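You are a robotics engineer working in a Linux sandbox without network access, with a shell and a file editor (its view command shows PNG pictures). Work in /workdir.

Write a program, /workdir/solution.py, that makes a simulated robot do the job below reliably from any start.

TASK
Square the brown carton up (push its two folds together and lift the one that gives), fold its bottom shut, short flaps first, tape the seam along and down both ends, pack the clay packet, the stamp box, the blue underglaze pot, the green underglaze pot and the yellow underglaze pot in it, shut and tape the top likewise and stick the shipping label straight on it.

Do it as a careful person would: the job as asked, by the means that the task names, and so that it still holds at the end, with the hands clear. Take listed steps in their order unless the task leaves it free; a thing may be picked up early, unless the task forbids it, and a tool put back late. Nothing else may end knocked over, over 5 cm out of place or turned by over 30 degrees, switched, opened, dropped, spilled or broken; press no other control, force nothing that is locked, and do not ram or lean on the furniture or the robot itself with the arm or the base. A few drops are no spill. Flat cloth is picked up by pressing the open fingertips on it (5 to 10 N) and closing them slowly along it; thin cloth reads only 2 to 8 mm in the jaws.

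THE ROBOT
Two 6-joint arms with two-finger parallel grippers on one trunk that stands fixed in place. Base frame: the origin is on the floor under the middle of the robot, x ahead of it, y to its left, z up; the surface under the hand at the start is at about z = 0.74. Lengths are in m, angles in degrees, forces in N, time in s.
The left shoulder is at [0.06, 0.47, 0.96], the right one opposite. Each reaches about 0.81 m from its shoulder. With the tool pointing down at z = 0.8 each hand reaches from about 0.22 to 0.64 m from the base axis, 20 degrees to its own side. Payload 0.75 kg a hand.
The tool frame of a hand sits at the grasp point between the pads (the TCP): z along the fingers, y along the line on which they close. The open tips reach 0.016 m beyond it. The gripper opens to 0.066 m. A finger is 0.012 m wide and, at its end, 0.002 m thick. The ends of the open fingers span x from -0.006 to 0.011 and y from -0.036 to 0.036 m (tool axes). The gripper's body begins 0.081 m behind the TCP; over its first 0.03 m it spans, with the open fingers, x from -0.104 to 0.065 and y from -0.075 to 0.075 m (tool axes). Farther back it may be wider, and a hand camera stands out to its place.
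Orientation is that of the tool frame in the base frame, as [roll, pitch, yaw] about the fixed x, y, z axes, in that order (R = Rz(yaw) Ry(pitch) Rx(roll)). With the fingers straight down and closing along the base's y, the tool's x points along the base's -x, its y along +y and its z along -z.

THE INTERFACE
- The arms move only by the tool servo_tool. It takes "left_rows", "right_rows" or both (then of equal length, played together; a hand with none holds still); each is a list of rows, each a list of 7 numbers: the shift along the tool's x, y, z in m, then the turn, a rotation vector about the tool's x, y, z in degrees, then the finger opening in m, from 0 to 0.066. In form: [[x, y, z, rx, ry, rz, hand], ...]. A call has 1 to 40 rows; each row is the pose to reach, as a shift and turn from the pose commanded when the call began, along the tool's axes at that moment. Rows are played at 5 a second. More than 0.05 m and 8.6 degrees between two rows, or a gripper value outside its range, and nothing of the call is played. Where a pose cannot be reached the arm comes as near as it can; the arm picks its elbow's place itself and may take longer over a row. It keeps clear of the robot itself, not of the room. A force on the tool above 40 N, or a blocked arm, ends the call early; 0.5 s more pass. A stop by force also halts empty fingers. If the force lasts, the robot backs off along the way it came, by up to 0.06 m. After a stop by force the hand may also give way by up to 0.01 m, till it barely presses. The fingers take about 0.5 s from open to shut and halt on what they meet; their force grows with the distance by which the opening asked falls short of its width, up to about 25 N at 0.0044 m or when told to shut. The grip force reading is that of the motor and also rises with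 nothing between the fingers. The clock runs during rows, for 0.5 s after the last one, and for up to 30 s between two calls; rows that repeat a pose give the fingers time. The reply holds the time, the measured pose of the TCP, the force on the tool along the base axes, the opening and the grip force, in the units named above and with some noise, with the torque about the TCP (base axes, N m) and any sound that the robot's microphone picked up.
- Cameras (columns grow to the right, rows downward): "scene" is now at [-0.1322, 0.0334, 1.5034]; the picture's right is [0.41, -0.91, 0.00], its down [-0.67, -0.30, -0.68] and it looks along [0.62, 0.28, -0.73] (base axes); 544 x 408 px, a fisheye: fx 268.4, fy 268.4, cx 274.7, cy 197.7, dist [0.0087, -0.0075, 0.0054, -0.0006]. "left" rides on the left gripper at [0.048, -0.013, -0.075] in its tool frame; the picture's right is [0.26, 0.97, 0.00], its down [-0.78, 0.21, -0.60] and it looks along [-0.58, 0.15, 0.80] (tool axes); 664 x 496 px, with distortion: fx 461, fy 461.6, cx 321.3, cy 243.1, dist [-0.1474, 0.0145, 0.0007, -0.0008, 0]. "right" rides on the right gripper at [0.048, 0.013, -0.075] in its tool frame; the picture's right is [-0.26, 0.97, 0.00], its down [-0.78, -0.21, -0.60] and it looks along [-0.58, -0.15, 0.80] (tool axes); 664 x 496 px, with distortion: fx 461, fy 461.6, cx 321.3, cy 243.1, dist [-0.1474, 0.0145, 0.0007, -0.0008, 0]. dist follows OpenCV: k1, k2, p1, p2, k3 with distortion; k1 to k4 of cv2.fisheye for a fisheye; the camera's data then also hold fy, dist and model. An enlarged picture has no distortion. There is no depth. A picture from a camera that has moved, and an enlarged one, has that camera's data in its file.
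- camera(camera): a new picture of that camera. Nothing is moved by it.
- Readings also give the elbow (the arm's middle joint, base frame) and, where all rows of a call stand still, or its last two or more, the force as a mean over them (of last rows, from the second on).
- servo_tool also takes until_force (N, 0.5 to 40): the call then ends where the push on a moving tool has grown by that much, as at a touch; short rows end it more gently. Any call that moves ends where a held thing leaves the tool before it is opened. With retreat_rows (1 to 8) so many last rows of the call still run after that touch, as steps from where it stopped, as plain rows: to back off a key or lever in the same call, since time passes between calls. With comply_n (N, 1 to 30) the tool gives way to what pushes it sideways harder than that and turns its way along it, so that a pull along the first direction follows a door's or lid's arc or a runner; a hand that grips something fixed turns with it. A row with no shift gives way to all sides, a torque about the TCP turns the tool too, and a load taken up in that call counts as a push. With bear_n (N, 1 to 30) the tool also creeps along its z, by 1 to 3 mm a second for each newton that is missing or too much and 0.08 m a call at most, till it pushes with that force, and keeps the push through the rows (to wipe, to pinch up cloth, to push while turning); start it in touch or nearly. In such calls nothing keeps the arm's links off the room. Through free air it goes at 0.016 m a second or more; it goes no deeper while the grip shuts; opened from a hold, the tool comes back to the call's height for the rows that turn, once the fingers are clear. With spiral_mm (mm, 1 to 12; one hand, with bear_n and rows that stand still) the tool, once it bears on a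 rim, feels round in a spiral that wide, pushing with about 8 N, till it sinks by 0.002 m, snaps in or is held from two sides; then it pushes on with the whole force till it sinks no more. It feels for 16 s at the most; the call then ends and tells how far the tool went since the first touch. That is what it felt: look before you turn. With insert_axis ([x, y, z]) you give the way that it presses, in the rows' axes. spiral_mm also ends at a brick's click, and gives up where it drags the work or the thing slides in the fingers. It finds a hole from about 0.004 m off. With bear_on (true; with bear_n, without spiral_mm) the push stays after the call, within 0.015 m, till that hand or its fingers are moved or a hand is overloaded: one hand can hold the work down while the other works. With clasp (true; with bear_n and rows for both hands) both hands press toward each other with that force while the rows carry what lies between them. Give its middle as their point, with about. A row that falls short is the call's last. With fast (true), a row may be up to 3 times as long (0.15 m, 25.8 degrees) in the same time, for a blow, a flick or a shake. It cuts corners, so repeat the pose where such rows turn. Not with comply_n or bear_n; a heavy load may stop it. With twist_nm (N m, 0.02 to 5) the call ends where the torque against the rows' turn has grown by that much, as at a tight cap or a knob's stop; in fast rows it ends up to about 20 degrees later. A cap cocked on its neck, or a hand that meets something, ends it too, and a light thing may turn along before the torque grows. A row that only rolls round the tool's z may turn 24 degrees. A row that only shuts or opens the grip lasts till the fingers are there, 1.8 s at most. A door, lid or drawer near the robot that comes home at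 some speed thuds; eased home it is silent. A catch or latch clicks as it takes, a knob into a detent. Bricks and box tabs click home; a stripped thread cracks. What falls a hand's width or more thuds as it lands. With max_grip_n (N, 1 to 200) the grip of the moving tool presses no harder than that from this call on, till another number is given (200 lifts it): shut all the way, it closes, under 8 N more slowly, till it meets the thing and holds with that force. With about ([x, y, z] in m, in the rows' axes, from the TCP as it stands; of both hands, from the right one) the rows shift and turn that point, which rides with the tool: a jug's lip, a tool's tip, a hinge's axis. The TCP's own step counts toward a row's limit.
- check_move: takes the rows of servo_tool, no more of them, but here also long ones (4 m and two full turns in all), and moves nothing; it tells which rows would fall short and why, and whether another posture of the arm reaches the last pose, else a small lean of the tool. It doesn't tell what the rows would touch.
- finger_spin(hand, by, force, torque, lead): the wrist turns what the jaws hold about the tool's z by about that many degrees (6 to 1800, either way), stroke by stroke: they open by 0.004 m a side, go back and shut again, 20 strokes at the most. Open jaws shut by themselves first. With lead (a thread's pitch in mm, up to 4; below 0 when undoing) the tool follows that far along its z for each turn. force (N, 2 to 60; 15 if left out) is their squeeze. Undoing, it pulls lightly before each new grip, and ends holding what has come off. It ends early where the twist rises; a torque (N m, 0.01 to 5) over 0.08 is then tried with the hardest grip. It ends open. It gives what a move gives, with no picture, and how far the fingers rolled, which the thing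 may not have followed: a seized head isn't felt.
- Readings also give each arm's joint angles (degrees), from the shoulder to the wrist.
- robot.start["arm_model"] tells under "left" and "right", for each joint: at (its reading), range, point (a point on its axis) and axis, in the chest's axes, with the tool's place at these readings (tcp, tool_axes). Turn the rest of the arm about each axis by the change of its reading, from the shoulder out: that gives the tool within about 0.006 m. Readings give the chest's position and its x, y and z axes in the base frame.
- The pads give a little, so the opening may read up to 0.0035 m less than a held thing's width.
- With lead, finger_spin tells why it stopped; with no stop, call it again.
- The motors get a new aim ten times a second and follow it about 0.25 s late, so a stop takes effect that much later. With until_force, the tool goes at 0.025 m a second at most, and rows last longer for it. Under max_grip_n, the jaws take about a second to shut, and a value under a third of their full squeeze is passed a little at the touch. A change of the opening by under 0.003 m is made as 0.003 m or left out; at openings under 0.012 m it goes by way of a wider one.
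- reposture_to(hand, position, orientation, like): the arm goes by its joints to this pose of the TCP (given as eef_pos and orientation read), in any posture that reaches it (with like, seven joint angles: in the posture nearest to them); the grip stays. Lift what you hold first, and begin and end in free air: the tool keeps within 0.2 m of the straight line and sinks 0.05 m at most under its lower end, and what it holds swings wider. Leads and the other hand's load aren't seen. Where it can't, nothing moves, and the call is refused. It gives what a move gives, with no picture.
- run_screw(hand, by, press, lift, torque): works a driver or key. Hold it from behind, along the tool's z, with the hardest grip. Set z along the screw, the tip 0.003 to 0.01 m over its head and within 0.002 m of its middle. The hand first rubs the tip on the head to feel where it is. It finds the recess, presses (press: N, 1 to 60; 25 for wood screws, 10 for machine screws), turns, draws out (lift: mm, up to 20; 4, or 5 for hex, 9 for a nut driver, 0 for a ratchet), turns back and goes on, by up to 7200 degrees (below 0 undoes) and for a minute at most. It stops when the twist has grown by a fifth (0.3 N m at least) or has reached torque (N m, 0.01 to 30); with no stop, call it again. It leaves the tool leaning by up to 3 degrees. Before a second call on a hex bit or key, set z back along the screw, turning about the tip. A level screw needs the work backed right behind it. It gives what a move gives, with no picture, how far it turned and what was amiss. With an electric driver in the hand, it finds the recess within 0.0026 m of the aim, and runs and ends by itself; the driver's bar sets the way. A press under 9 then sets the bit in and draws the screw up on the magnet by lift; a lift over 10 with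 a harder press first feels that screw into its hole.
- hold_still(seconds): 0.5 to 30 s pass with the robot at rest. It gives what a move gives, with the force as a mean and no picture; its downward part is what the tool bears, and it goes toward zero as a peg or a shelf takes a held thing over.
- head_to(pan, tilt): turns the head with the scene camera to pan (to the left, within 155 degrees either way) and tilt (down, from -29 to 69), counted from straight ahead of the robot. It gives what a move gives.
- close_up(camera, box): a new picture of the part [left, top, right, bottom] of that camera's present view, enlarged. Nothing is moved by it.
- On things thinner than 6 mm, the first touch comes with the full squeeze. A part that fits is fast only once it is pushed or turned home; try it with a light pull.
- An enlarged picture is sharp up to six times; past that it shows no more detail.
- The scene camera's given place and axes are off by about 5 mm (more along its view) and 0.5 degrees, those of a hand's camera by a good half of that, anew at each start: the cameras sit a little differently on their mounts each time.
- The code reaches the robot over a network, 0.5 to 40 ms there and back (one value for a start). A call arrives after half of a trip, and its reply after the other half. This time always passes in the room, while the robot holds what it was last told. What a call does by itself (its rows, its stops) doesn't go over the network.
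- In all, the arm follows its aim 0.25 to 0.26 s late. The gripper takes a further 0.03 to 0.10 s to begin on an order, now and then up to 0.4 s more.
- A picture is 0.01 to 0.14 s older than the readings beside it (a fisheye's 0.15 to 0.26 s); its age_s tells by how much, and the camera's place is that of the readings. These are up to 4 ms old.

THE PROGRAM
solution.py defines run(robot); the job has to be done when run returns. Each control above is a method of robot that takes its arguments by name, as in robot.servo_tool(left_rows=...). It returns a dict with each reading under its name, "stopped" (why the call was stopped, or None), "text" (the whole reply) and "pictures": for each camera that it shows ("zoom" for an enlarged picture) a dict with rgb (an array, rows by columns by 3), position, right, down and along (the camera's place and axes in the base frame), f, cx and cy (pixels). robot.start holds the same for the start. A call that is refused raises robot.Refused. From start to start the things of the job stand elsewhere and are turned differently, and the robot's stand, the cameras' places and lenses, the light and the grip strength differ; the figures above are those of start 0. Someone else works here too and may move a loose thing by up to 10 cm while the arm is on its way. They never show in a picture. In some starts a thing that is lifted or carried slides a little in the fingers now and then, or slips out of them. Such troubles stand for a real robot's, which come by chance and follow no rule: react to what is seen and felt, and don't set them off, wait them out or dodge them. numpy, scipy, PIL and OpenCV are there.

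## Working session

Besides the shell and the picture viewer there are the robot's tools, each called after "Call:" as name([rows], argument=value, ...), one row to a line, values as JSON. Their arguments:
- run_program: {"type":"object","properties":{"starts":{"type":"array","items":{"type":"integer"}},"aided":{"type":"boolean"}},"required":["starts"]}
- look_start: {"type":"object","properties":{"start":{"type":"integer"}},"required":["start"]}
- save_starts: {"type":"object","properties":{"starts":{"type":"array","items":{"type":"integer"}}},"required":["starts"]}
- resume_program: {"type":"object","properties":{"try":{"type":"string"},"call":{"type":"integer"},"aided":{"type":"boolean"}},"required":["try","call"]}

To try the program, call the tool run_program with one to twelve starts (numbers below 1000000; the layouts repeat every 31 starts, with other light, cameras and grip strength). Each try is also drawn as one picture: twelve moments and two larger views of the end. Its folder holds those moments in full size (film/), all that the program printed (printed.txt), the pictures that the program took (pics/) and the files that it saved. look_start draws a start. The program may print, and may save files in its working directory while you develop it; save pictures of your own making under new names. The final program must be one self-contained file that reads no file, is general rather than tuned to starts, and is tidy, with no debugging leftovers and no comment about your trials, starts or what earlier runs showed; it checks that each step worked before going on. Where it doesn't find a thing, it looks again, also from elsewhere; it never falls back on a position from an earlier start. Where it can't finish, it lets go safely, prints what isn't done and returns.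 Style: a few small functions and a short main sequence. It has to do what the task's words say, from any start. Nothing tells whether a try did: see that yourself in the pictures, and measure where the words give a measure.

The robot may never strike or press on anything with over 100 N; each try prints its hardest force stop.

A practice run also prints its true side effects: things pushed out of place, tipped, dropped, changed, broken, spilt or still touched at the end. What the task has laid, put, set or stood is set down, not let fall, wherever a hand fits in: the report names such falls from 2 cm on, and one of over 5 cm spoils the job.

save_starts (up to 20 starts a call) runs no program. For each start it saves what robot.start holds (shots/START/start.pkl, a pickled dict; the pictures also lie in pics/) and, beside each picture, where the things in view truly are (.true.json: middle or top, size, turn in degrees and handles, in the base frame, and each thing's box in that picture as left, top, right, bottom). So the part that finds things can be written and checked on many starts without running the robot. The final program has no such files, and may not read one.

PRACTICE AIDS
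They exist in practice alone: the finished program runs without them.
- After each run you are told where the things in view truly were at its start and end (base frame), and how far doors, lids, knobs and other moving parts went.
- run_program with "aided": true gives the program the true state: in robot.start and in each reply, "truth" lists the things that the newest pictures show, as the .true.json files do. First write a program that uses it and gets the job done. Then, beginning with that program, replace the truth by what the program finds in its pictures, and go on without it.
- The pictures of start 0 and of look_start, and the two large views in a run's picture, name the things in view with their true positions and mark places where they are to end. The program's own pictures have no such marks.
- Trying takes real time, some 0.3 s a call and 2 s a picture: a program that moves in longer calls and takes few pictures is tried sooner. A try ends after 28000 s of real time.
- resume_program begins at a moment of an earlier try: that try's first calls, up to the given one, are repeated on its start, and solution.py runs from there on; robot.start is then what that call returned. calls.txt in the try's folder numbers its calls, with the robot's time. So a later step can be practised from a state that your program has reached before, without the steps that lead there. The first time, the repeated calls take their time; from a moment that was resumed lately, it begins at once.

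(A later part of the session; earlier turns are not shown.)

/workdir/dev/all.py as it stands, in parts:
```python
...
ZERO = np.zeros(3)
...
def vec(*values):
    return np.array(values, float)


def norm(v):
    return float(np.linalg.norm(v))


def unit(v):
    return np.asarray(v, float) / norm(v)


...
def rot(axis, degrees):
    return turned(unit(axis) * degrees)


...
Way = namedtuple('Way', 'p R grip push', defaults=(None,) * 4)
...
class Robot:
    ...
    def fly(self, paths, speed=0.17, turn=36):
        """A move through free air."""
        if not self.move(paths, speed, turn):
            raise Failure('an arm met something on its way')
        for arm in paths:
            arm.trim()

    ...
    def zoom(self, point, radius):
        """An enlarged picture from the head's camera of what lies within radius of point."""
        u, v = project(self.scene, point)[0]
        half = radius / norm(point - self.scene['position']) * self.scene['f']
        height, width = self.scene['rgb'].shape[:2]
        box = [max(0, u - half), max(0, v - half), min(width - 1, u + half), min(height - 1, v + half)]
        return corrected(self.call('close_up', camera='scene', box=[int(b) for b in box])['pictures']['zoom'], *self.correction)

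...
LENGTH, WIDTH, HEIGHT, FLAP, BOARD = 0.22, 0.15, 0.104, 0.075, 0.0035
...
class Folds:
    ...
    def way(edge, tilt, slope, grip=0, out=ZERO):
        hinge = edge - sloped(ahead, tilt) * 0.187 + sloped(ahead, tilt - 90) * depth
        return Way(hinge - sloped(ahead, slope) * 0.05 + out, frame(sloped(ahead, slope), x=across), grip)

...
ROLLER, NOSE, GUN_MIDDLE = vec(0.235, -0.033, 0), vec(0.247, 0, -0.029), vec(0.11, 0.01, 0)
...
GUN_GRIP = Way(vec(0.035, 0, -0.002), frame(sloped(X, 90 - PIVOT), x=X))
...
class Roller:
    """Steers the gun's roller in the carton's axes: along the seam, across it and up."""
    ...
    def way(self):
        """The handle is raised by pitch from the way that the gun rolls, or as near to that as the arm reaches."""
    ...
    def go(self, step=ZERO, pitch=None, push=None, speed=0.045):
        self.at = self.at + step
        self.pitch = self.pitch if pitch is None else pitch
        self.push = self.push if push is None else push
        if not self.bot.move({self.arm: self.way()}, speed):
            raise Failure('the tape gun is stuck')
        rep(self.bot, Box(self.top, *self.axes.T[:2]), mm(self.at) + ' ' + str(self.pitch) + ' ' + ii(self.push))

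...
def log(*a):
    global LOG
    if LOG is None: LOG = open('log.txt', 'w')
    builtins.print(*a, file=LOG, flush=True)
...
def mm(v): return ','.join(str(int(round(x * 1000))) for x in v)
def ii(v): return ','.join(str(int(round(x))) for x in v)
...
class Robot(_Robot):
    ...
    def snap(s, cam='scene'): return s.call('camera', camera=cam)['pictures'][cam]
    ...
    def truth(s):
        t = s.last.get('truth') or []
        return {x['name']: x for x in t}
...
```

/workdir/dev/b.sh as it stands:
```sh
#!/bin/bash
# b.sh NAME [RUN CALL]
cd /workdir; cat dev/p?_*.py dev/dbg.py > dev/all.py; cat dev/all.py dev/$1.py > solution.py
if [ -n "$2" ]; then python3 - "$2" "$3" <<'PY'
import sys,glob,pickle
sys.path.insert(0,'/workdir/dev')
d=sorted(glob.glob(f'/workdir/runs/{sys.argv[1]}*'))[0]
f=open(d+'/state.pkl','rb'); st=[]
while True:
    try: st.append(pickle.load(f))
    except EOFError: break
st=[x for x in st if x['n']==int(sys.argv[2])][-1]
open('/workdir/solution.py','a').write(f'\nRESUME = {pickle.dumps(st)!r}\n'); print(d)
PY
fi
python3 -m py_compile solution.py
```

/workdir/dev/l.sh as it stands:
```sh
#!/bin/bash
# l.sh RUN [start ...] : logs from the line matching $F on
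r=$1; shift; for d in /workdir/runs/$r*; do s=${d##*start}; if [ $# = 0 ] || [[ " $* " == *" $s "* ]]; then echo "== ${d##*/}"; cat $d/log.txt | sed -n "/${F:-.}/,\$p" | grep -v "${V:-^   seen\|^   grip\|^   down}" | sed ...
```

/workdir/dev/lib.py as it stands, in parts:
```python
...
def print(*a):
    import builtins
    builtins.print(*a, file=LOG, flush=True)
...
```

Call:
resume_program(try="085_start7", call=189, aided=true)

```text
start 7: the program ran to its end; ended at 404 s after 31 calls; force stops 0; side effects: carton back bottom is still touched; carton front bottom is still touched; tape gun is still touched; picture: runs/086_start7/film.png
truly, at the start (base frame, m): brown carton middle [0.389, -0.075, 0.742], turned -76.0 degrees; clay packet middle [0.453, 0.282, 0.759], turned 64.0 degrees; brown carton inside top [0.341, -0.086, 0.818], turned -76.0 degrees; stamp box middle [0.468, 0.152, 0.756], turned 127.0 degrees; blue underglaze pot middle [0.366, 0.25, 0.763], turned 90.0 degrees; green underglaze pot middle [0.338, 0.158, 0.763], turned 139.0 degrees; yellow underglaze pot middle [0.325, 0.318, 0.763], turned -26.0 degrees; shipping label middle [0.59, 0.271, 0.815], turned -68.0 degrees; brown carton left bottom flap middle [0.294, -0.061, 0.748], turned to 0.0 degrees (shut 90.0, open 0.0); brown carton left wall middle [0.381, -0.04, 0.748], turned to 2.0 degrees (shut 90.0, open 0.0); brown carton front bottom flap middle [0.298, -0.097, 0.742], turned to 0.0 degrees (shut 90.0, open 0.0); brown carton left top flap middle [0.468, -0.019, 0.748], turned to 0.0 degrees (shut 90.0, open 0.0); brown carton back wall middle [0.424, -0.22, 0.751], turned to 178.0 degrees (shut 90.0, open 0.0); brown carton back bottom flap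 middle [0.333, -0.242, 0.751], turned to 0.0 degrees (shut 90.0, open 0.0); brown carton front top flap middle [0.48, -0.053, 0.742], turned to 0.0 degrees (shut 90.0, open 0.0); brown carton back top flap middle [0.515, -0.198, 0.751], turned to 0.0 degrees (shut 90.0, open 0.0)
truly, at the end (base frame, m): brown carton middle [0.347, -0.149, 0.871], turned -40.0 degrees; clay packet middle [0.272, 0.449, 0.759], turned 88.0 degrees; brown carton inside top [0.397, -0.091, 0.921], turned -40.0 degrees; stamp box middle [0.375, 0.449, 0.756], turned 88.0 degrees; blue underglaze pot middle [0.332, 0.538, 0.763], turned 90.0 degrees; green underglaze pot middle [0.394, 0.539, 0.763], turned 139.0 degrees; yellow underglaze pot middle [0.273, 0.539, 0.763], turned -26.0 degrees; shipping label middle [0.59, 0.271, 0.815], turned -68.0 degrees; brown carton left bottom flap middle [0.342, -0.046, 0.919], turned to 95.9 degrees (shut 90.0, open 0.0); brown carton left wall middle [0.314, -0.02, 0.871], turned to 87.6 degrees (shut 90.0, open 0.0); brown carton back bottom flap middle [0.426, -0.065, 0.928], turned to 88.2 degrees (shut 90.0, open 0.0); brown carton front bottom flap middle [0.372, -0.12, 0.927], turned to 90.5 degrees (shut 90.0, open 0.0); red tape gun middle [0.6, -0.264, 1.029], turned 106.0 degrees; brown carton back wall middle [0.451, -0.036, 0.871], turned to 92.4 degrees (shut 90.0, open 0.0); brown carton right bottom flap middle [0.456, -0.139, 0.919], turned to 96.3 degrees (shut 90.0, open 0.0); brown carton left top flap middle [0.314, -0.02, 0.781], turned to -0.0 degrees (shut 90.0, open 0.0)
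truly, parts that move: brown carton left bottom flap turns from 90 (shut) to 0 (open) degrees: 0 at the start, 0 to 95.9 on the way, 95.9 at the end; brown carton left wall turns from 90 (shut) to 0 (open) degrees: 2 at the start, 2 to 88.4 on the way, 87.6 at the end; brown carton front bottom flap turns from 90 (shut) to 0 (open) degrees: 0 at the start, -15.3 to 90.5 on the way, 90.5 at the end; brown carton left top flap turns from 90 (shut) to 0 (open) degrees: 0 at the start, 0 to 0 on the way, -0 at the end; brown carton back wall turns from 90 (shut) to 0 (open) degrees: 178 at the start, 91.6 to 178 on the way, 92.4 at the end; brown carton back bottom flap turns from 90 (shut) to 0 (open) degrees: 0 at the start, -11.2 to 90.5 on the way, 88.2 at the end; brown carton front top flap turns from 90 (shut) to 0 (open) degrees: 0 at the start, -2.3 to 0.7 on the way, -2.2 at the end; brown carton back top flap turns from 90 (shut) to 0 (open) degrees: 0 at the start, 0 to 3.2 on the way, 1 at the end
```

```bash
cd /workdir; W=400 dev/l.sh 086 | sed 's/l:112,-8,-60//'
```

```text
== 086_start7
-160,0,50 110 0,0,0 true -155,2,34 be 109 read -163,-41,53 w 217 
-- 110 0
-128,0,-40 110 4,0,0 true -124,4,-59 be 111 read -128,7,-47 w 220 
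-128,0,-10 110 5,0,0 true -125,10,-32 be 109 read -122,8,-15 w 220 
-- 110 7
-128,0,-40 110 4,0,0 true -126,12,-62 be 110 read -128,8,-47 w 220 
-128,0,-10 110 5,0,0 true -126,18,-34 be 108 read -120,8,-15 w 222 
-- 110 -7
-128,0,-40 110 4,0,0 true -124,21,-62 be 111 read -128,7,-47 w 220 
-128,0,-10 110 5,0,0 true -124,24,-31 be 110 read -124,8,-13 w 222 
-- 122 0
-128,0,-40 122 4,0,0 true -127,25,-63 be 121 read -129,9,-47 w 220 
-128,0,-10 122 5,0,0 true -126,25,-37 be 120 read -126,8,-17 w 222 
-- 122 7
-128,0,-40 122 4,0,0 true -128,26,-65 be 121 read -130,10,-48 w 220 
-128,0,-10 122 5,0,0 true -128,25,-34 be 120 read -127,9,-14 w 220 
-- 122 -7
-128,0,-40 122 4,0,0 true -125,26,-64 be 122 read -131,8,-48 w 220 
-128,0,-10 122 5,0,0 true -125,26,-34 be 121 read -125,8,-13 w 225 
-- 100 0
-128,0,-40 100 4,0,0 true -125,24,-67 be 100 read -126,7,-47 w 220 
-128,0,-10 100 5,0,0 true -124,25,-36 be 100 read -122,6,-15 w 220 
['brown carton', 'clay packet', 'brown carton inside', 'stamp box', 'blue underglaze pot', 'green underglaze pot', 'yellow underglaze pot', 'shipping label', 'brown carton left bottom flap', 'brown carton left wall', 'brown carton back bottom flap', 'brown carton front bottom flap', 'red tape gun', 'brown carton back wall', 'brown carton right bottom flap', 'brown carton left top flap']
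```

```bash
cd /workdir; cat > dev/e22.py <<'E'
def gp(b,box):
    g=b.truth().get('red tape gun'); A=np.column_stack([box.t,box.s,Z]); R=b.right
    h=np.array(g['handles'][0]); d=unit(np.array(g['centre'])-h)
    log('   h',mm((h-box.top)@A),'d',mm(d@A),'|',mm([norm(np.array(g['centre'])-h)]),'in tool h',mm((h-R.p)@R.R),'d',mm(d@R.R),'yaw',g['yaw'],g.get('tilt'), 'tool y',mm(R.R[:,1]@A))
def main(b):
    b.quiet=True; B=b.bench; box=B.box._replace(top=B.box.top+Z*BOARD); R=b.right
    b.snap(); gp(b,box); log('nominal',mm((ZERO-GUN_GRIP.p)@GUN_GRIP.R))
    r=Roller(b,box); H=r.held._replace(R=rot(Y,-14)@r.held.R); r.held=H; R.lever=r.held.R.T@(ROLLER-r.held.p); r.at,r.pitch=vec(-.07,0,.05),100
    b.fly({R:r.way()},.12); gp(b,box); b.zoom(box.top-box.t*.07+Z*.09,.13); r.go(vec(-.09,0,0),110,speed=.12)
    r.at=vec(-.15,0,-.03); r.go(speed=.1); gp(b,box); b.snap('right'); b.snap()
    r.at=vec(-.125,0,-.03); r.go(push=X*6); b.snap('right'); b.snap(); gp(b,box); b.zoom(box.top-box.t*.13,.13)
    r.go(Z*.03); b.snap('right'); b.snap(); gp(b,box); b.zoom(box.top-box.t*.13,.13)
E
dev/b.sh e22 085_start7 189
```

```text
/workdir/runs/085_start7
```

Call:
resume_program(try="085_start7", call=189, aided=true)

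```text
start 7: the program ran to its end; ended at 375 s after 15 calls; force stops 0; side effects: carton back bottom is still touched; carton front bottom is still touched; tape gun is still touched; picture: runs/087_start7/film.png
truly, at the start (base frame, m): brown carton middle [0.389, -0.075, 0.742], turned -76.0 degrees; clay packet middle [0.453, 0.282, 0.759], turned 64.0 degrees; brown carton inside top [0.341, -0.086, 0.818], turned -76.0 degrees; stamp box middle [0.468, 0.152, 0.756], turned 127.0 degrees; blue underglaze pot middle [0.366, 0.25, 0.763], turned 90.0 degrees; green underglaze pot middle [0.338, 0.158, 0.763], turned 139.0 degrees; yellow underglaze pot middle [0.325, 0.318, 0.763], turned -26.0 degrees; shipping label middle [0.59, 0.271, 0.815], turned -68.0 degrees; brown carton left bottom flap middle [0.294, -0.061, 0.748], turned to 0.0 degrees (shut 90.0, open 0.0); brown carton left wall middle [0.381, -0.04, 0.748], turned to 2.0 degrees (shut 90.0, open 0.0); brown carton front bottom flap middle [0.298, -0.097, 0.742], turned to 0.0 degrees (shut 90.0, open 0.0); brown carton left top flap middle [0.468, -0.019, 0.748], turned to 0.0 degrees (shut 90.0, open 0.0); brown carton back wall middle [0.424, -0.22, 0.751], turned to 178.0 degrees (shut 90.0, open 0.0); brown carton back bottom flap middle [0.333, -0.242, 0.751], turned to 0.0 degrees (shut 90.0, open 0.0); brown carton front top flap middle [0.48, -0.053, 0.742], turned to 0.0 degrees (shut 90.0, open 0.0); brown carton back top flap middle [0.515, -0.198, 0.751], turned to 0.0 degrees (shut 90.0, open 0.0)
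truly, at the end (base frame, m): brown carton middle [0.347, -0.149, 0.871], turned -40.0 degrees; clay packet middle [0.272, 0.449, 0.759], turned 88.0 degrees; brown carton inside top [0.397, -0.09, 0.921], turned -40.0 degrees; stamp box middle [0.375, 0.449, 0.756], turned 88.0 degrees; blue underglaze pot middle [0.332, 0.538, 0.763], turned 90.0 degrees; green underglaze pot middle [0.394, 0.539, 0.763], turned 139.0 degrees; yellow underglaze pot middle [0.273, 0.539, 0.763], turned -26.0 degrees; shipping label middle [0.59, 0.271, 0.815], turned -68.0 degrees; brown carton left bottom flap middle [0.342, -0.046, 0.919], turned to 95.9 degrees (shut 90.0, open 0.0); brown carton left wall middle [0.314, -0.02, 0.871], turned to 87.6 degrees (shut 90.0, open 0.0); brown carton back bottom flap middle [0.426, -0.065, 0.928], turned to 88.1 degrees (shut 90.0, open 0.0); brown carton front bottom flap middle [0.372, -0.12, 0.927], turned to 90.5 degrees (shut 90.0, open 0.0); red tape gun middle [0.562, -0.233, 1.03], turned 130.0 degrees; brown carton back wall middle [0.451, -0.036, 0.871], turned to 92.4 degrees (shut 90.0, open 0.0); brown carton right bottom flap middle [0.457, -0.139, 0.919], turned to 96.3 degrees (shut 90.0, open 0.0); brown carton left top flap middle [0.314, -0.02, 0.781], turned to -0.0 degrees (shut 90.0, open 0.0)
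truly, parts that move: brown carton left bottom flap turns from 90 (shut) to 0 (open) degrees: 0 at the start, 0 to 95.9 on the way, 95.9 at the end; brown carton left wall turns from 90 (shut) to 0 (open) degrees: 2 at the start, 2 to 87.6 on the way, 87.6 at the end; brown carton front bottom flap turns from 90 (shut) to 0 (open) degrees: 0 at the start, 0 to 90.5 on the way, 90.5 at the end; brown carton left top flap turns from 90 (shut) to 0 (open) degrees: 0 at the start, 0 to 0 on the way, -0 at the end; brown carton back wall turns from 90 (shut) to 0 (open) degrees: 178 at the start, 92.4 to 178 on the way, 92.4 at the end; brown carton back bottom flap turns from 90 (shut) to 0 (open) degrees: 0 at the start, 0 to 88.1 on the way, 88.1 at the end; brown carton front top flap turns from 90 (shut) to 0 (open) degrees: 0 at the start, 0 to 0 on the way, 0 at the end; brown carton back top flap turns from 90 (shut) to 0 (open) degrees: 0 at the start, 0 to 0 on the way, 0 at the end
```

```bash
cd /workdir; W=400 dev/l.sh 087 | sed 's/l:112,-8,-60//'; python3 dev/m.py 087 3 520 zoom right
```

```text
== 087_start7
   h -205,-222,233 d -140,-333,-930 | 95 in tool h -9,-2,-22 d 624,-137,770 yaw -137.0 70 tool y 1000,-51,-2
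nominal -27,0,-22
   h -144,0,259 d 16,-14,-1000 | 95 in tool h -8,-4,-21 d 629,-161,761 yaw 140.0 89 tool y 983,7,176
-160,0,50 110 0,0,0 true -153,4,35 be 110 read -163,9,48 w 217 
-150,0,-30 110 0,0,0 true -142,8,-46 be 112 read -152,11,-37 w 217 
   h -261,10,160 d 194,-10,-981 | 95 in tool h -9,-2,-21 d 630,-154,761 yaw 137.0 90 tool y 938,1,343
   ! 197 go heard: rip
-125,0,-30 110 6,0,0 true -125,11,-55 be 108 read -118,10,-36 w 227 
   h -228,8,158 d 118,3,-993 | 96 in tool h -8,2,-21 d 601,-254,758 yaw 133.0 90 tool y 928,28,367
-125,0,0 110 6,0,0 true -124,14,-21 be 107 read -115,10,0 w 227 
   h -226,6,194 d 110,25,-993 | 95 in tool h -7,1,-22 d 587,-260,767 yaw 130.0 91 tool y 928,25,367
/workdir/runs/087_start7 9
```

View /workdir/tmp/m.png

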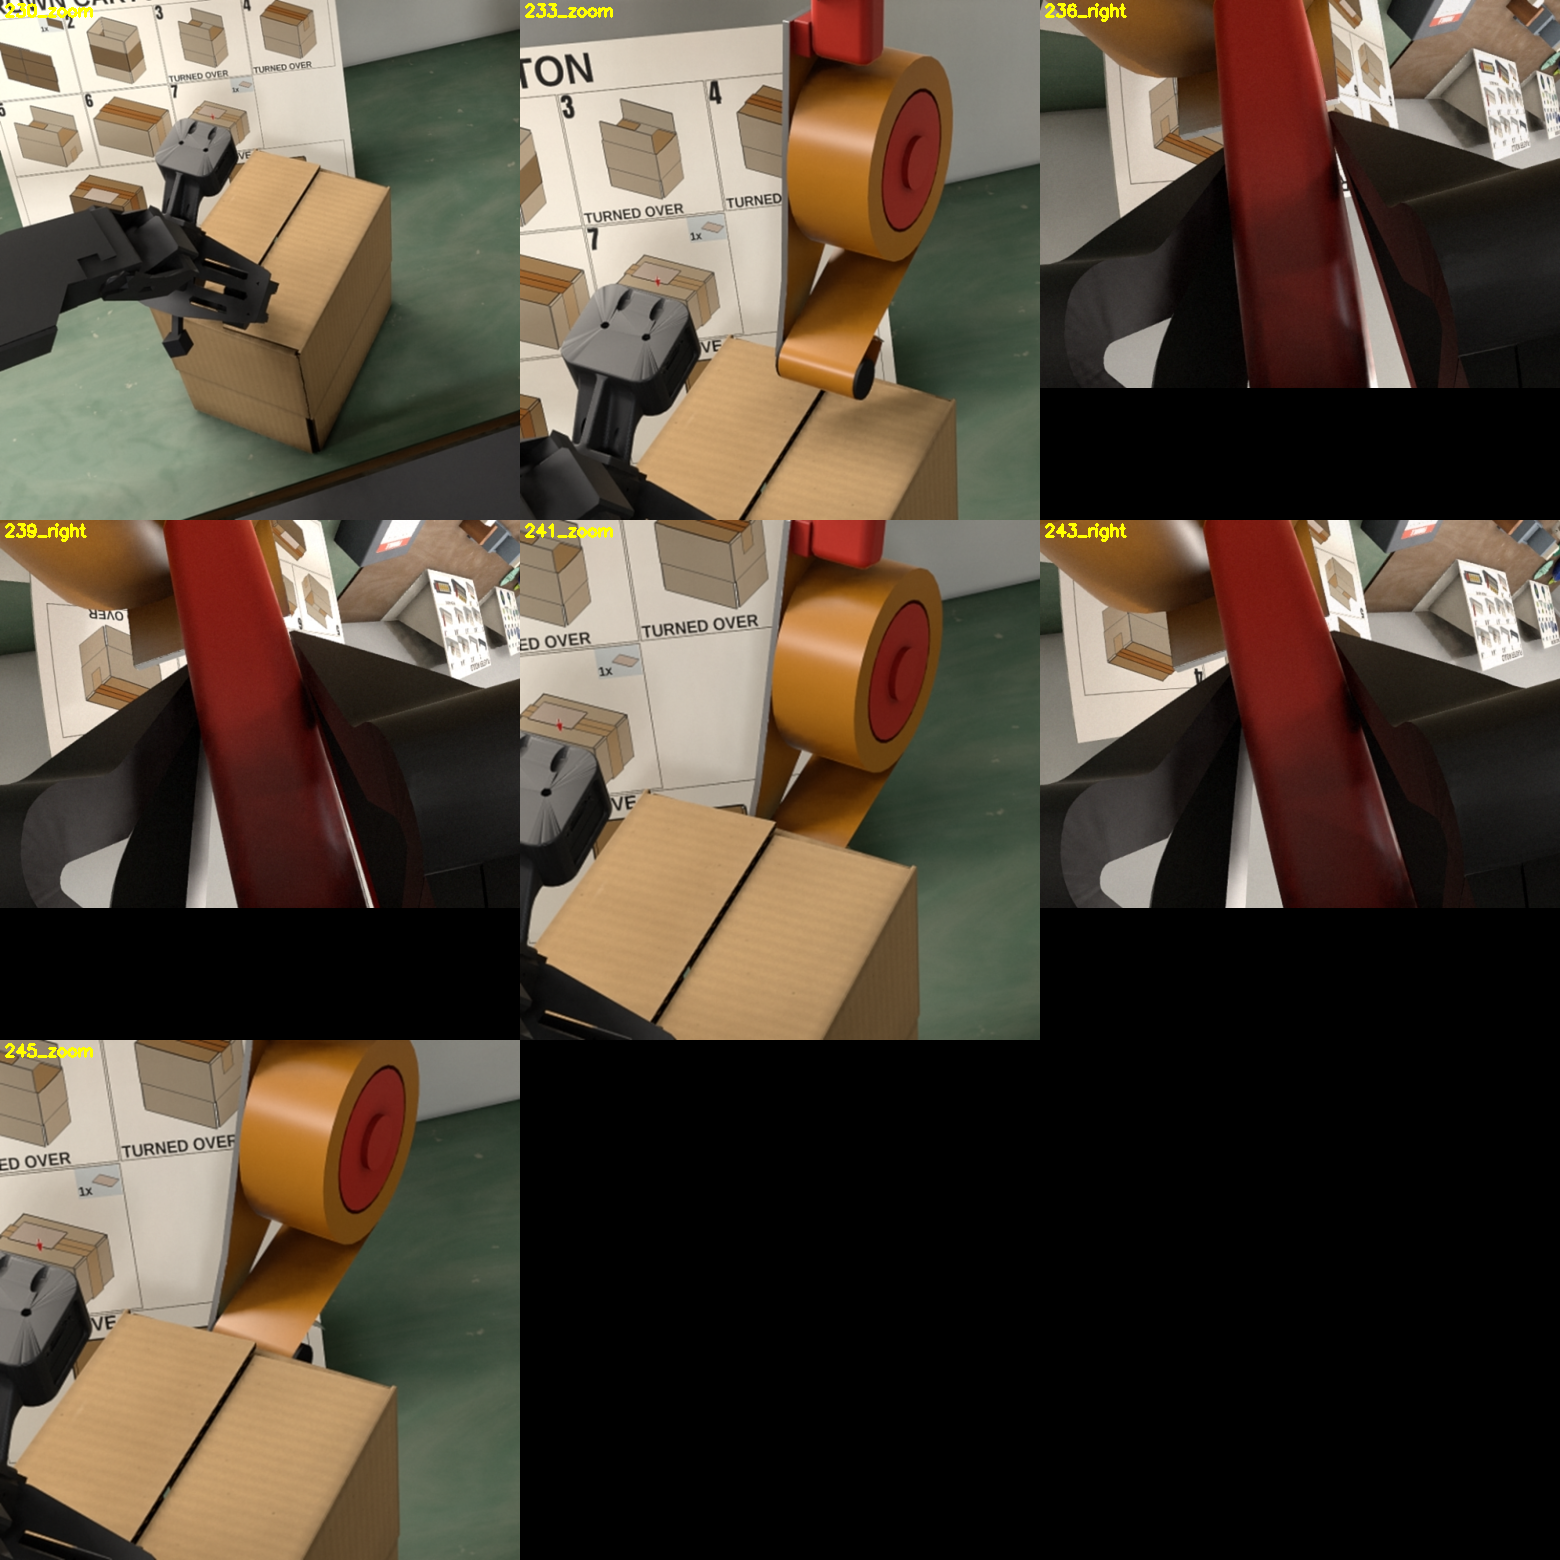

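```bash
cd /workdir; cat > dev/e22.py <<'E'
def main(b):
    b.quiet=True; B=b.bench; box=B.box._replace(top=B.box.top+Z*BOARD); R=b.right
    r=Roller(b,box); H=Way(GUN_GRIP.p+vec(-.014,0,.004),rot(Y,-15)@r.held.R); r.held=H; r.at,r.pitch=vec(-.07,0,.05),100
    b.fly({R:r.way()},.12); r.go(vec(-.09,0,0),110,speed=.12)
    global rep; rep0=rep
    def rep1(b,box,k): rep0(b,box,k+' yaw'+str(b.truth()['red tape gun']['yaw']))
    for be,tw,f in ((110,8,7),(110,-8,7),(110,0,7),(122,8,7),(122,-8,7),(110,-14,7),(110,14,7)):
        rep=lambda *a:0
        r.held=H._replace(R=rot(X,tw)@H.R,p=rot(X,tw)@(H.p-ROLLER)+ROLLER); R.lever=r.held.R.T@(ROLLER-r.held.p)
        r.at=vec(-.155,-.006,-.06); r.go(pitch=be,push=ZERO,speed=.1)
        log('--',be,tw,b.truth()['red tape gun']['yaw']); rep=rep1
        r.at=vec(-.13,-.006,-.052); r.go(push=X*f); r.go(Z*.04)
        rep=lambda *a:0
        r.go(-X*.06,push=ZERO,speed=.1)
E
dev/b.sh e22 085_start7 189
```

```text
/workdir/runs/085_start7
```

Call:
resume_program(try="085_start7", call=189, aided=true)

```text
start 7: the program ran to its end; ended at 407 s after 30 calls; force stops 0; side effects: carton back bottom is still touched; carton front bottom is still touched; tape gun is still touched; picture: runs/088_start7/film.png
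truly, at the start (base frame, m): brown carton middle [0.389, -0.075, 0.742], turned -76.0 degrees; clay packet middle [0.453, 0.282, 0.759], turned 64.0 degrees; brown carton inside top [0.341, -0.086, 0.818], turned -76.0 degrees; stamp box middle [0.468, 0.152, 0.756], turned 127.0 degrees; blue underglaze pot middle [0.366, 0.25, 0.763], turned 90.0 degrees; green underglaze pot middle [0.338, 0.158, 0.763], turned 139.0 degrees; yellow underglaze pot middle [0.325, 0.318, 0.763], turned -26.0 degrees; shipping label middle [0.59, 0.271, 0.815], turned -68.0 degrees; brown carton left bottom flap middle [0.294, -0.061, 0.748], turned to 0.0 degrees (shut 90.0, open 0.0); brown carton left wall middle [0.381, -0.04, 0.748], turned to 2.0 degrees (shut 90.0, open 0.0); brown carton front bottom flap middle [0.298, -0.097, 0.742], turned to 0.0 degrees (shut 90.0, open 0.0); brown carton left top flap middle [0.468, -0.019, 0.748], turned to 0.0 degrees (shut 90.0, open 0.0); brown carton back wall middle [0.424, -0.22, 0.751], turned to 178.0 degrees (shut 90.0, open 0.0); brown carton back bottom flap middle [0.333, -0.242, 0.751], turned to 0.0 degrees (shut 90.0, open 0.0); brown carton front top flap middle [0.48, -0.053, 0.742], turned to 0.0 degrees (shut 90.0, open 0.0); brown carton back top flap middle [0.515, -0.198, 0.751], turned to 0.0 degrees (shut 90.0, open 0.0)
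truly, at the end (base frame, m): brown carton middle [0.347, -0.149, 0.871], turned -40.0 degrees; clay packet middle [0.272, 0.449, 0.759], turned 88.0 degrees; brown carton inside top [0.397, -0.091, 0.921], turned -40.0 degrees; stamp box middle [0.375, 0.449, 0.756], turned 88.0 degrees; blue underglaze pot middle [0.332, 0.538, 0.763], turned 90.0 degrees; green underglaze pot middle [0.394, 0.539, 0.763], turned 139.0 degrees; yellow underglaze pot middle [0.273, 0.539, 0.763], turned -26.0 degrees; shipping label middle [0.59, 0.271, 0.815], turned -68.0 degrees; brown carton left bottom flap middle [0.342, -0.046, 0.919], turned to 95.9 degrees (shut 90.0, open 0.0); brown carton left wall middle [0.314, -0.02, 0.871], turned to 87.6 degrees (shut 90.0, open 0.0); brown carton back bottom flap middle [0.426, -0.065, 0.928], turned to 88.2 degrees (shut 90.0, open 0.0); brown carton front bottom flap middle [0.372, -0.12, 0.927], turned to 90.5 degrees (shut 90.0, open 0.0); red tape gun middle [0.604, -0.297, 1.026], turned 122.0 degrees; brown carton back wall middle [0.451, -0.036, 0.871], turned to 92.4 degrees (shut 90.0, open 0.0); brown carton right bottom flap middle [0.456, -0.139, 0.919], turned to 96.3 degrees (shut 90.0, open 0.0); brown carton left top flap middle [0.314, -0.02, 0.781], turned to -0.0 degrees (shut 90.0, open 0.0)
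truly, parts that move: brown carton left bottom flap turns from 90 (shut) to 0 (open) degrees: 0 at the start, 0 to 95.9 on the way, 95.9 at the end; brown carton left wall turns from 90 (shut) to 0 (open) degrees: 2 at the start, 2 to 87.6 on the way, 87.6 at the end; brown carton front bottom flap turns from 90 (shut) to 0 (open) degrees: 0 at the start, 0 to 90.5 on the way, 90.5 at the end; brown carton left top flap turns from 90 (shut) to 0 (open) degrees: 0 at the start, 0 to 0 on the way, -0 at the end; brown carton back wall turns from 90 (shut) to 0 (open) degrees: 178 at the start, 92.4 to 178 on the way, 92.4 at the end; brown carton back bottom flap turns from 90 (shut) to 0 (open) degrees: 0 at the start, 0 to 88.2 on the way, 88.2 at the end; brown carton front top flap turns from 90 (shut) to 0 (open) degrees: 0 at the start, 0 to 0 on the way, 0 at the end; brown carton back top flap turns from 90 (shut) to 0 (open) degrees: 0 at the start, 0 to 0 on the way, 0 at the end
```

```bash
cd /workdir; W=400 dev/l.sh 088 | sed 's/l:112,-8,-60//'
```

```text
== 088_start7
-160,0,50 110 0,0,0 true -159,-2,52 be 102 read -166,-46,70 w 217 
-- 110 8 139.0
-130,-6,-52 110 7,0,0 yaw127.0 true -127,10,-64 be 108 read -115,5,-58 w 225 
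   ! 194 go heard: rip
-130,-6,-12 110 7,0,0 yaw126.0 true -128,10,-20 be 108 read -113,6,-12 w 225 
-- 110 -8 126.0
-130,-6,-52 110 7,0,0 yaw127.0 true -124,13,-61 be 111 read -118,2,-57 w 222 
-130,-6,-12 110 7,0,0 yaw124.0 true -125,15,-18 be 109 read -114,4,-11 w 225 
-- 110 0 126.0
-130,-6,-52 110 7,0,0 yaw126.0 true -124,14,-62 be 111 read -119,4,-57 w 222 
-130,-6,-12 110 7,0,0 yaw125.0 true -125,14,-20 be 109 read -115,4,-12 w 222 
-- 122 8 130.0
-130,-6,-52 122 7,0,0 yaw130.0 true -127,13,-65 be 121 read -122,6,-57 w 220 
   ! 206 go heard: rip
-130,-6,-12 122 7,0,0 yaw130.0 true -127,14,-20 be 121 read -119,5,-12 w 222 
   ! 208 go heard: snap
-- 122 -8 128.0
-130,-6,-52 122 7,0,0 yaw130.0 true -124,16,-65 be 122 read -118,6,-57 w 225 
-130,-6,-12 122 7,0,0 yaw130.0 true -125,15,-21 be 121 read -116,4,-10 w 225 
-- 110 -14 125.0
-130,-6,-52 110 7,0,0 yaw127.0 true -125,11,-66 be 110 read -118,2,-57 w 225 
   ! 214 go heard: rip
-130,-6,-12 110 7,0,0 yaw126.0 true -126,11,-22 be 110 read -116,2,-11 w 225 
   ! 216 go heard: snap
-- 110 14 128.0
-130,-6,-52 110 7,0,0 yaw126.0 true -128,13,-68 be 109 read -121,5,-57 w 220 
   ! 218 go heard: rip
-130,-6,-12 110 7,0,0 yaw126.0 true -129,14,-27 be 108 read -118,4,-15 w 220 
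```

```bash
cd /workdir; ls runs/088_start7/film; python3 -c "
import cv2
i=cv2.imread('runs/088_start7/film.png'); print(i.shape); h=i.shape[0]; cv2.imwrite('tmp/m.png',i[int(h*.55):])"
```

```text
00_366s.png
01_366s.png
02_386s.png
03_386s.png
04_386s.png
05_386s.png
06_407s.png
07_407s.png
08_407s.png
09_407s.png
10_407s.png
11_407s.png
(1000, 1280, 3)
```

View /workdir/tmp/m.png

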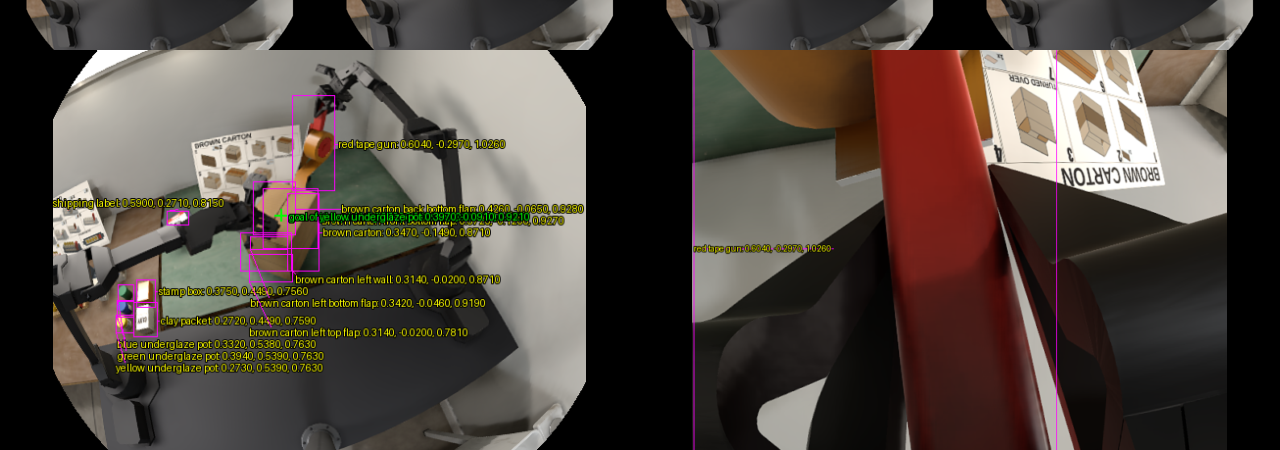

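```bash
cd /workdir; cat > dev/e22.py <<'E'
def main(b):
    b.quiet=True; B=b.bench; box=B.box._replace(top=B.box.top+Z*BOARD); R=b.right
    r=Roller(b,box); H=Way(GUN_GRIP.p+vec(-.014,0,.004),rot(Y,-15)@r.held.R); r.held=H; r.at,r.pitch=vec(-.07,0,.05),100
    b.fly({R:r.way()},.12); r.go(vec(-.09,0,0),110,speed=.12)
    global rep; rep0=rep
    def rep1(b,box,k): rep0(b,box,k+' f'+ii(R.force@r.axes))
    for be,tw,f in ((140,0,7),(140,0,11),(110,0,12),(125,0,13),(125,10,10),(140,10,7),(140,10,4)):
        rep=lambda *a:0
        r.held=H._replace(R=rot(X,tw)@H.R,p=rot(X,tw)@(H.p-ROLLER)+ROLLER); R.lever=r.held.R.T@(ROLLER-r.held.p)
        r.at=vec(-.155,-.01,-.065); r.go(pitch=be,push=ZERO,speed=.1)
        log('--',be,tw,ii(R.force@r.axes)); rep=rep1
        r.at=vec(-.13,-.01,-.06); r.go(push=X*f); r.go(Z*.025); r.go(Z*.025)
        rep=lambda *a:0
        r.go(vec(-.05,0,.08),105,push=ZERO,speed=.1)
E
dev/b.sh e22 085_start7 189
```

```text
/workdir/runs/085_start7
```

Call:
resume_program(try="085_start7", call=189, aided=true)

```text
start 7: the program ran to its end; ended at 432 s after 37 calls; force stops 0; side effects: carton back bottom is still touched; carton front bottom is still touched; tape gun is still touched; picture: runs/089_start7/film.png
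truly, at the start (base frame, m): brown carton middle [0.389, -0.075, 0.742], turned -76.0 degrees; clay packet middle [0.453, 0.282, 0.759], turned 64.0 degrees; brown carton inside top [0.341, -0.086, 0.818], turned -76.0 degrees; stamp box middle [0.468, 0.152, 0.756], turned 127.0 degrees; blue underglaze pot middle [0.366, 0.25, 0.763], turned 90.0 degrees; green underglaze pot middle [0.338, 0.158, 0.763], turned 139.0 degrees; yellow underglaze pot middle [0.325, 0.318, 0.763], turned -26.0 degrees; shipping label middle [0.59, 0.271, 0.815], turned -68.0 degrees; brown carton left bottom flap middle [0.294, -0.061, 0.748], turned to 0.0 degrees (shut 90.0, open 0.0); brown carton left wall middle [0.381, -0.04, 0.748], turned to 2.0 degrees (shut 90.0, open 0.0); brown carton front bottom flap middle [0.298, -0.097, 0.742], turned to 0.0 degrees (shut 90.0, open 0.0); brown carton left top flap middle [0.468, -0.019, 0.748], turned to 0.0 degrees (shut 90.0, open 0.0); brown carton back wall middle [0.424, -0.22, 0.751], turned to 178.0 degrees (shut 90.0, open 0.0); brown carton back bottom flap middle [0.333, -0.242, 0.751], turned to 0.0 degrees (shut 90.0, open 0.0); brown carton front top flap middle [0.48, -0.053, 0.742], turned to 0.0 degrees (shut 90.0, open 0.0); brown carton back top flap middle [0.515, -0.198, 0.751], turned to 0.0 degrees (shut 90.0, open 0.0)
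truly, at the end (base frame, m): brown carton middle [0.346, -0.15, 0.871], turned -40.0 degrees; clay packet middle [0.272, 0.449, 0.759], turned 88.0 degrees; brown carton inside top [0.396, -0.091, 0.921], turned -40.0 degrees; stamp box middle [0.375, 0.449, 0.756], turned 88.0 degrees; blue underglaze pot middle [0.332, 0.538, 0.763], turned 90.0 degrees; green underglaze pot middle [0.394, 0.539, 0.763], turned 139.0 degrees; yellow underglaze pot middle [0.273, 0.539, 0.763], turned -26.0 degrees; shipping label middle [0.59, 0.271, 0.815], turned -68.0 degrees; brown carton left bottom flap middle [0.341, -0.046, 0.919], turned to 95.9 degrees (shut 90.0, open 0.0); brown carton left wall middle [0.313, -0.02, 0.871], turned to 87.7 degrees (shut 90.0, open 0.0); brown carton back bottom flap middle [0.425, -0.065, 0.928], turned to 88.3 degrees (shut 90.0, open 0.0); brown carton front bottom flap middle [0.371, -0.12, 0.927], turned to 90.5 degrees (shut 90.0, open 0.0); red tape gun middle [0.569, -0.272, 1.118], turned 113.0 degrees; brown carton back wall middle [0.45, -0.036, 0.871], turned to 92.3 degrees (shut 90.0, open 0.0); brown carton right bottom flap middle [0.455, -0.14, 0.919], turned to 96.3 degrees (shut 90.0, open 0.0); brown carton left top flap middle [0.313, -0.02, 0.781], turned to -0.0 degrees (shut 90.0, open 0.0)
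truly, parts that move: brown carton left bottom flap turns from 90 (shut) to 0 (open) degrees: 0 at the start, 0 to 95.9 on the way, 95.9 at the end; brown carton left wall turns from 90 (shut) to 0 (open) degrees: 2 at the start, 2 to 87.7 on the way, 87.7 at the end; brown carton front bottom flap turns from 90 (shut) to 0 (open) degrees: 0 at the start, 0 to 90.5 on the way, 90.5 at the end; brown carton left top flap turns from 90 (shut) to 0 (open) degrees: 0 at the start, 0 to 0 on the way, -0 at the end; brown carton back wall turns from 90 (shut) to 0 (open) degrees: 178 at the start, 92.3 to 178 on the way, 92.3 at the end; brown carton back bottom flap turns from 90 (shut) to 0 (open) degrees: 0 at the start, 0 to 88.3 on the way, 88.3 at the end; brown carton front top flap turns from 90 (shut) to 0 (open) degrees: 0 at the start, 0 to 0 on the way, 0 at the end; brown carton back top flap turns from 90 (shut) to 0 (open) degrees: 0 at the start, 0 to 0 on the way, 0 at the end
```

```bash
cd /workdir; W=400 dev/l.sh 089 | sed 's/l:112,-8,-60//'
```

```text
== 089_start7
-160,0,50 110 0,0,0 true -160,-2,50 be 101 read -165,-47,69 w 217 
-- 140 0 9,-8,-7
-130,-10,-60 140 7,0,0 f-16,10,-4 true -125,-8,-75 be 141 read -120,2,-74 w 220 
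-130,-10,-35 140 7,0,0 f6,-9,-6 true -124,-7,-36 be 140 read -119,4,-33 w 220 
   ! 195 go heard: rip
-130,-10,-10 140 7,0,0 f3,-6,-6 true -125,-7,-10 be 137 read -119,4,-5 w 220 
   ! 196 go heard: snap
-- 140 0 11,-8,-6
-130,-10,-60 140 11,0,0 f-18,9,-5 true -124,-5,-86 be 138 read -114,4,-72 w 232 
   ! 199 go heard: rip
-130,-10,-35 140 11,0,0 f0,-4,-6 true -123,-4,-53 be 138 read -113,4,-40 w 232 
   ! 200 go heard: rip
-130,-10,-10 140 11,0,0 f-15,8,-3 true -124,-4,-21 be 135 read -112,7,-5 w 232 
   ! 201 go heard: snap
-- 110 0 -1,0,-2
-130,-10,-60 110 12,0,0 f-15,8,-3 true -125,8,-76 be 108 read -106,2,-63 w 235 l:113,-9,-60
   ! 204 go heard: rip
-130,-10,-35 110 12,0,0 f-5,-4,-8 true -124,4,-50 be 108 read -104,2,-37 w 240 l:113,-9,-60
-130,-10,-10 110 12,0,0 f-3,-8,-8 true -124,4,-22 be 108 read -104,2,-8 w 240 l:113,-9,-60
   ! 206 go heard: rip, snap
-- 125 0 8,-7,-6
-130,-10,-60 125 13,0,0 f-16,9,-4 true -123,7,-79 be 123 read -110,3,-63 w 240 l:113,-9,-60
   ! 209 go heard: rip
-130,-10,-35 125 13,0,0 f-7,-2,-8 true -123,5,-56 be 123 read -109,3,-38 w 240 l:113,-9,-60
-130,-10,-10 125 13,0,0 f0,-8,-8 true -123,7,-26 be 122 read -109,4,-7 w 240 l:113,-9,-60
   ! 211 go heard: rip
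   ! 212 go heard: snap
-- 125 10 9,-7,-6
-130,-10,-60 125 10,0,0 f-14,9,-2 true -125,2,-82 be 122 read -118,5,-65 w 232 l:113,-9,-60
-130,-10,-35 125 10,0,0 f-5,-2,-7 true -126,0,-58 be 122 read -115,3,-39 w 235 l:113,-9,-60
   ! 215 go heard: rip
-130,-10,-10 125 10,0,0 f0,-7,-8 true -127,-1,-30 be 121 read -114,3,-9 w 235 l:113,-9,-60
   ! 216 go heard: snap
-- 140 10 10,-9,-5
-130,-10,-60 140 7,0,0 f-16,9,-4 true -126,2,-80 be 138 read -127,5,-66 w 225 l:113,-9,-60
   ! 219 go heard: rip
-130,-10,-35 140 7,0,0 f-3,-3,-8 true -127,-2,-56 be 137 read -125,3,-38 w 225 l:113,-9,-60
-130,-10,-10 140 7,0,0 f4,-10,-7 true -127,0,-29 be 136 read -124,4,-11 w 225 l:113,-9,-60
   ! 221 go heard: snap
-- 140 10 9,-9,-5
-130,-10,-60 140 4,0,0 f-15,9,-4 true -126,5,-75 be 139 read -132,4,-68 w 220 l:113,-9,-60
   ! 224 go heard: rip
-130,-10,-35 140 4,0,0 f-2,-2,-7 true -126,-1,-50 be 139 read -130,1,-41 w 220 l:113,-9,-60
-130,-10,-10 140 4,0,0 f6,-9,-7 true -126,1,-24 be 138 read -130,2,-13 w 220 l:113,-9,-60
   ! 226 go heard: snap
```

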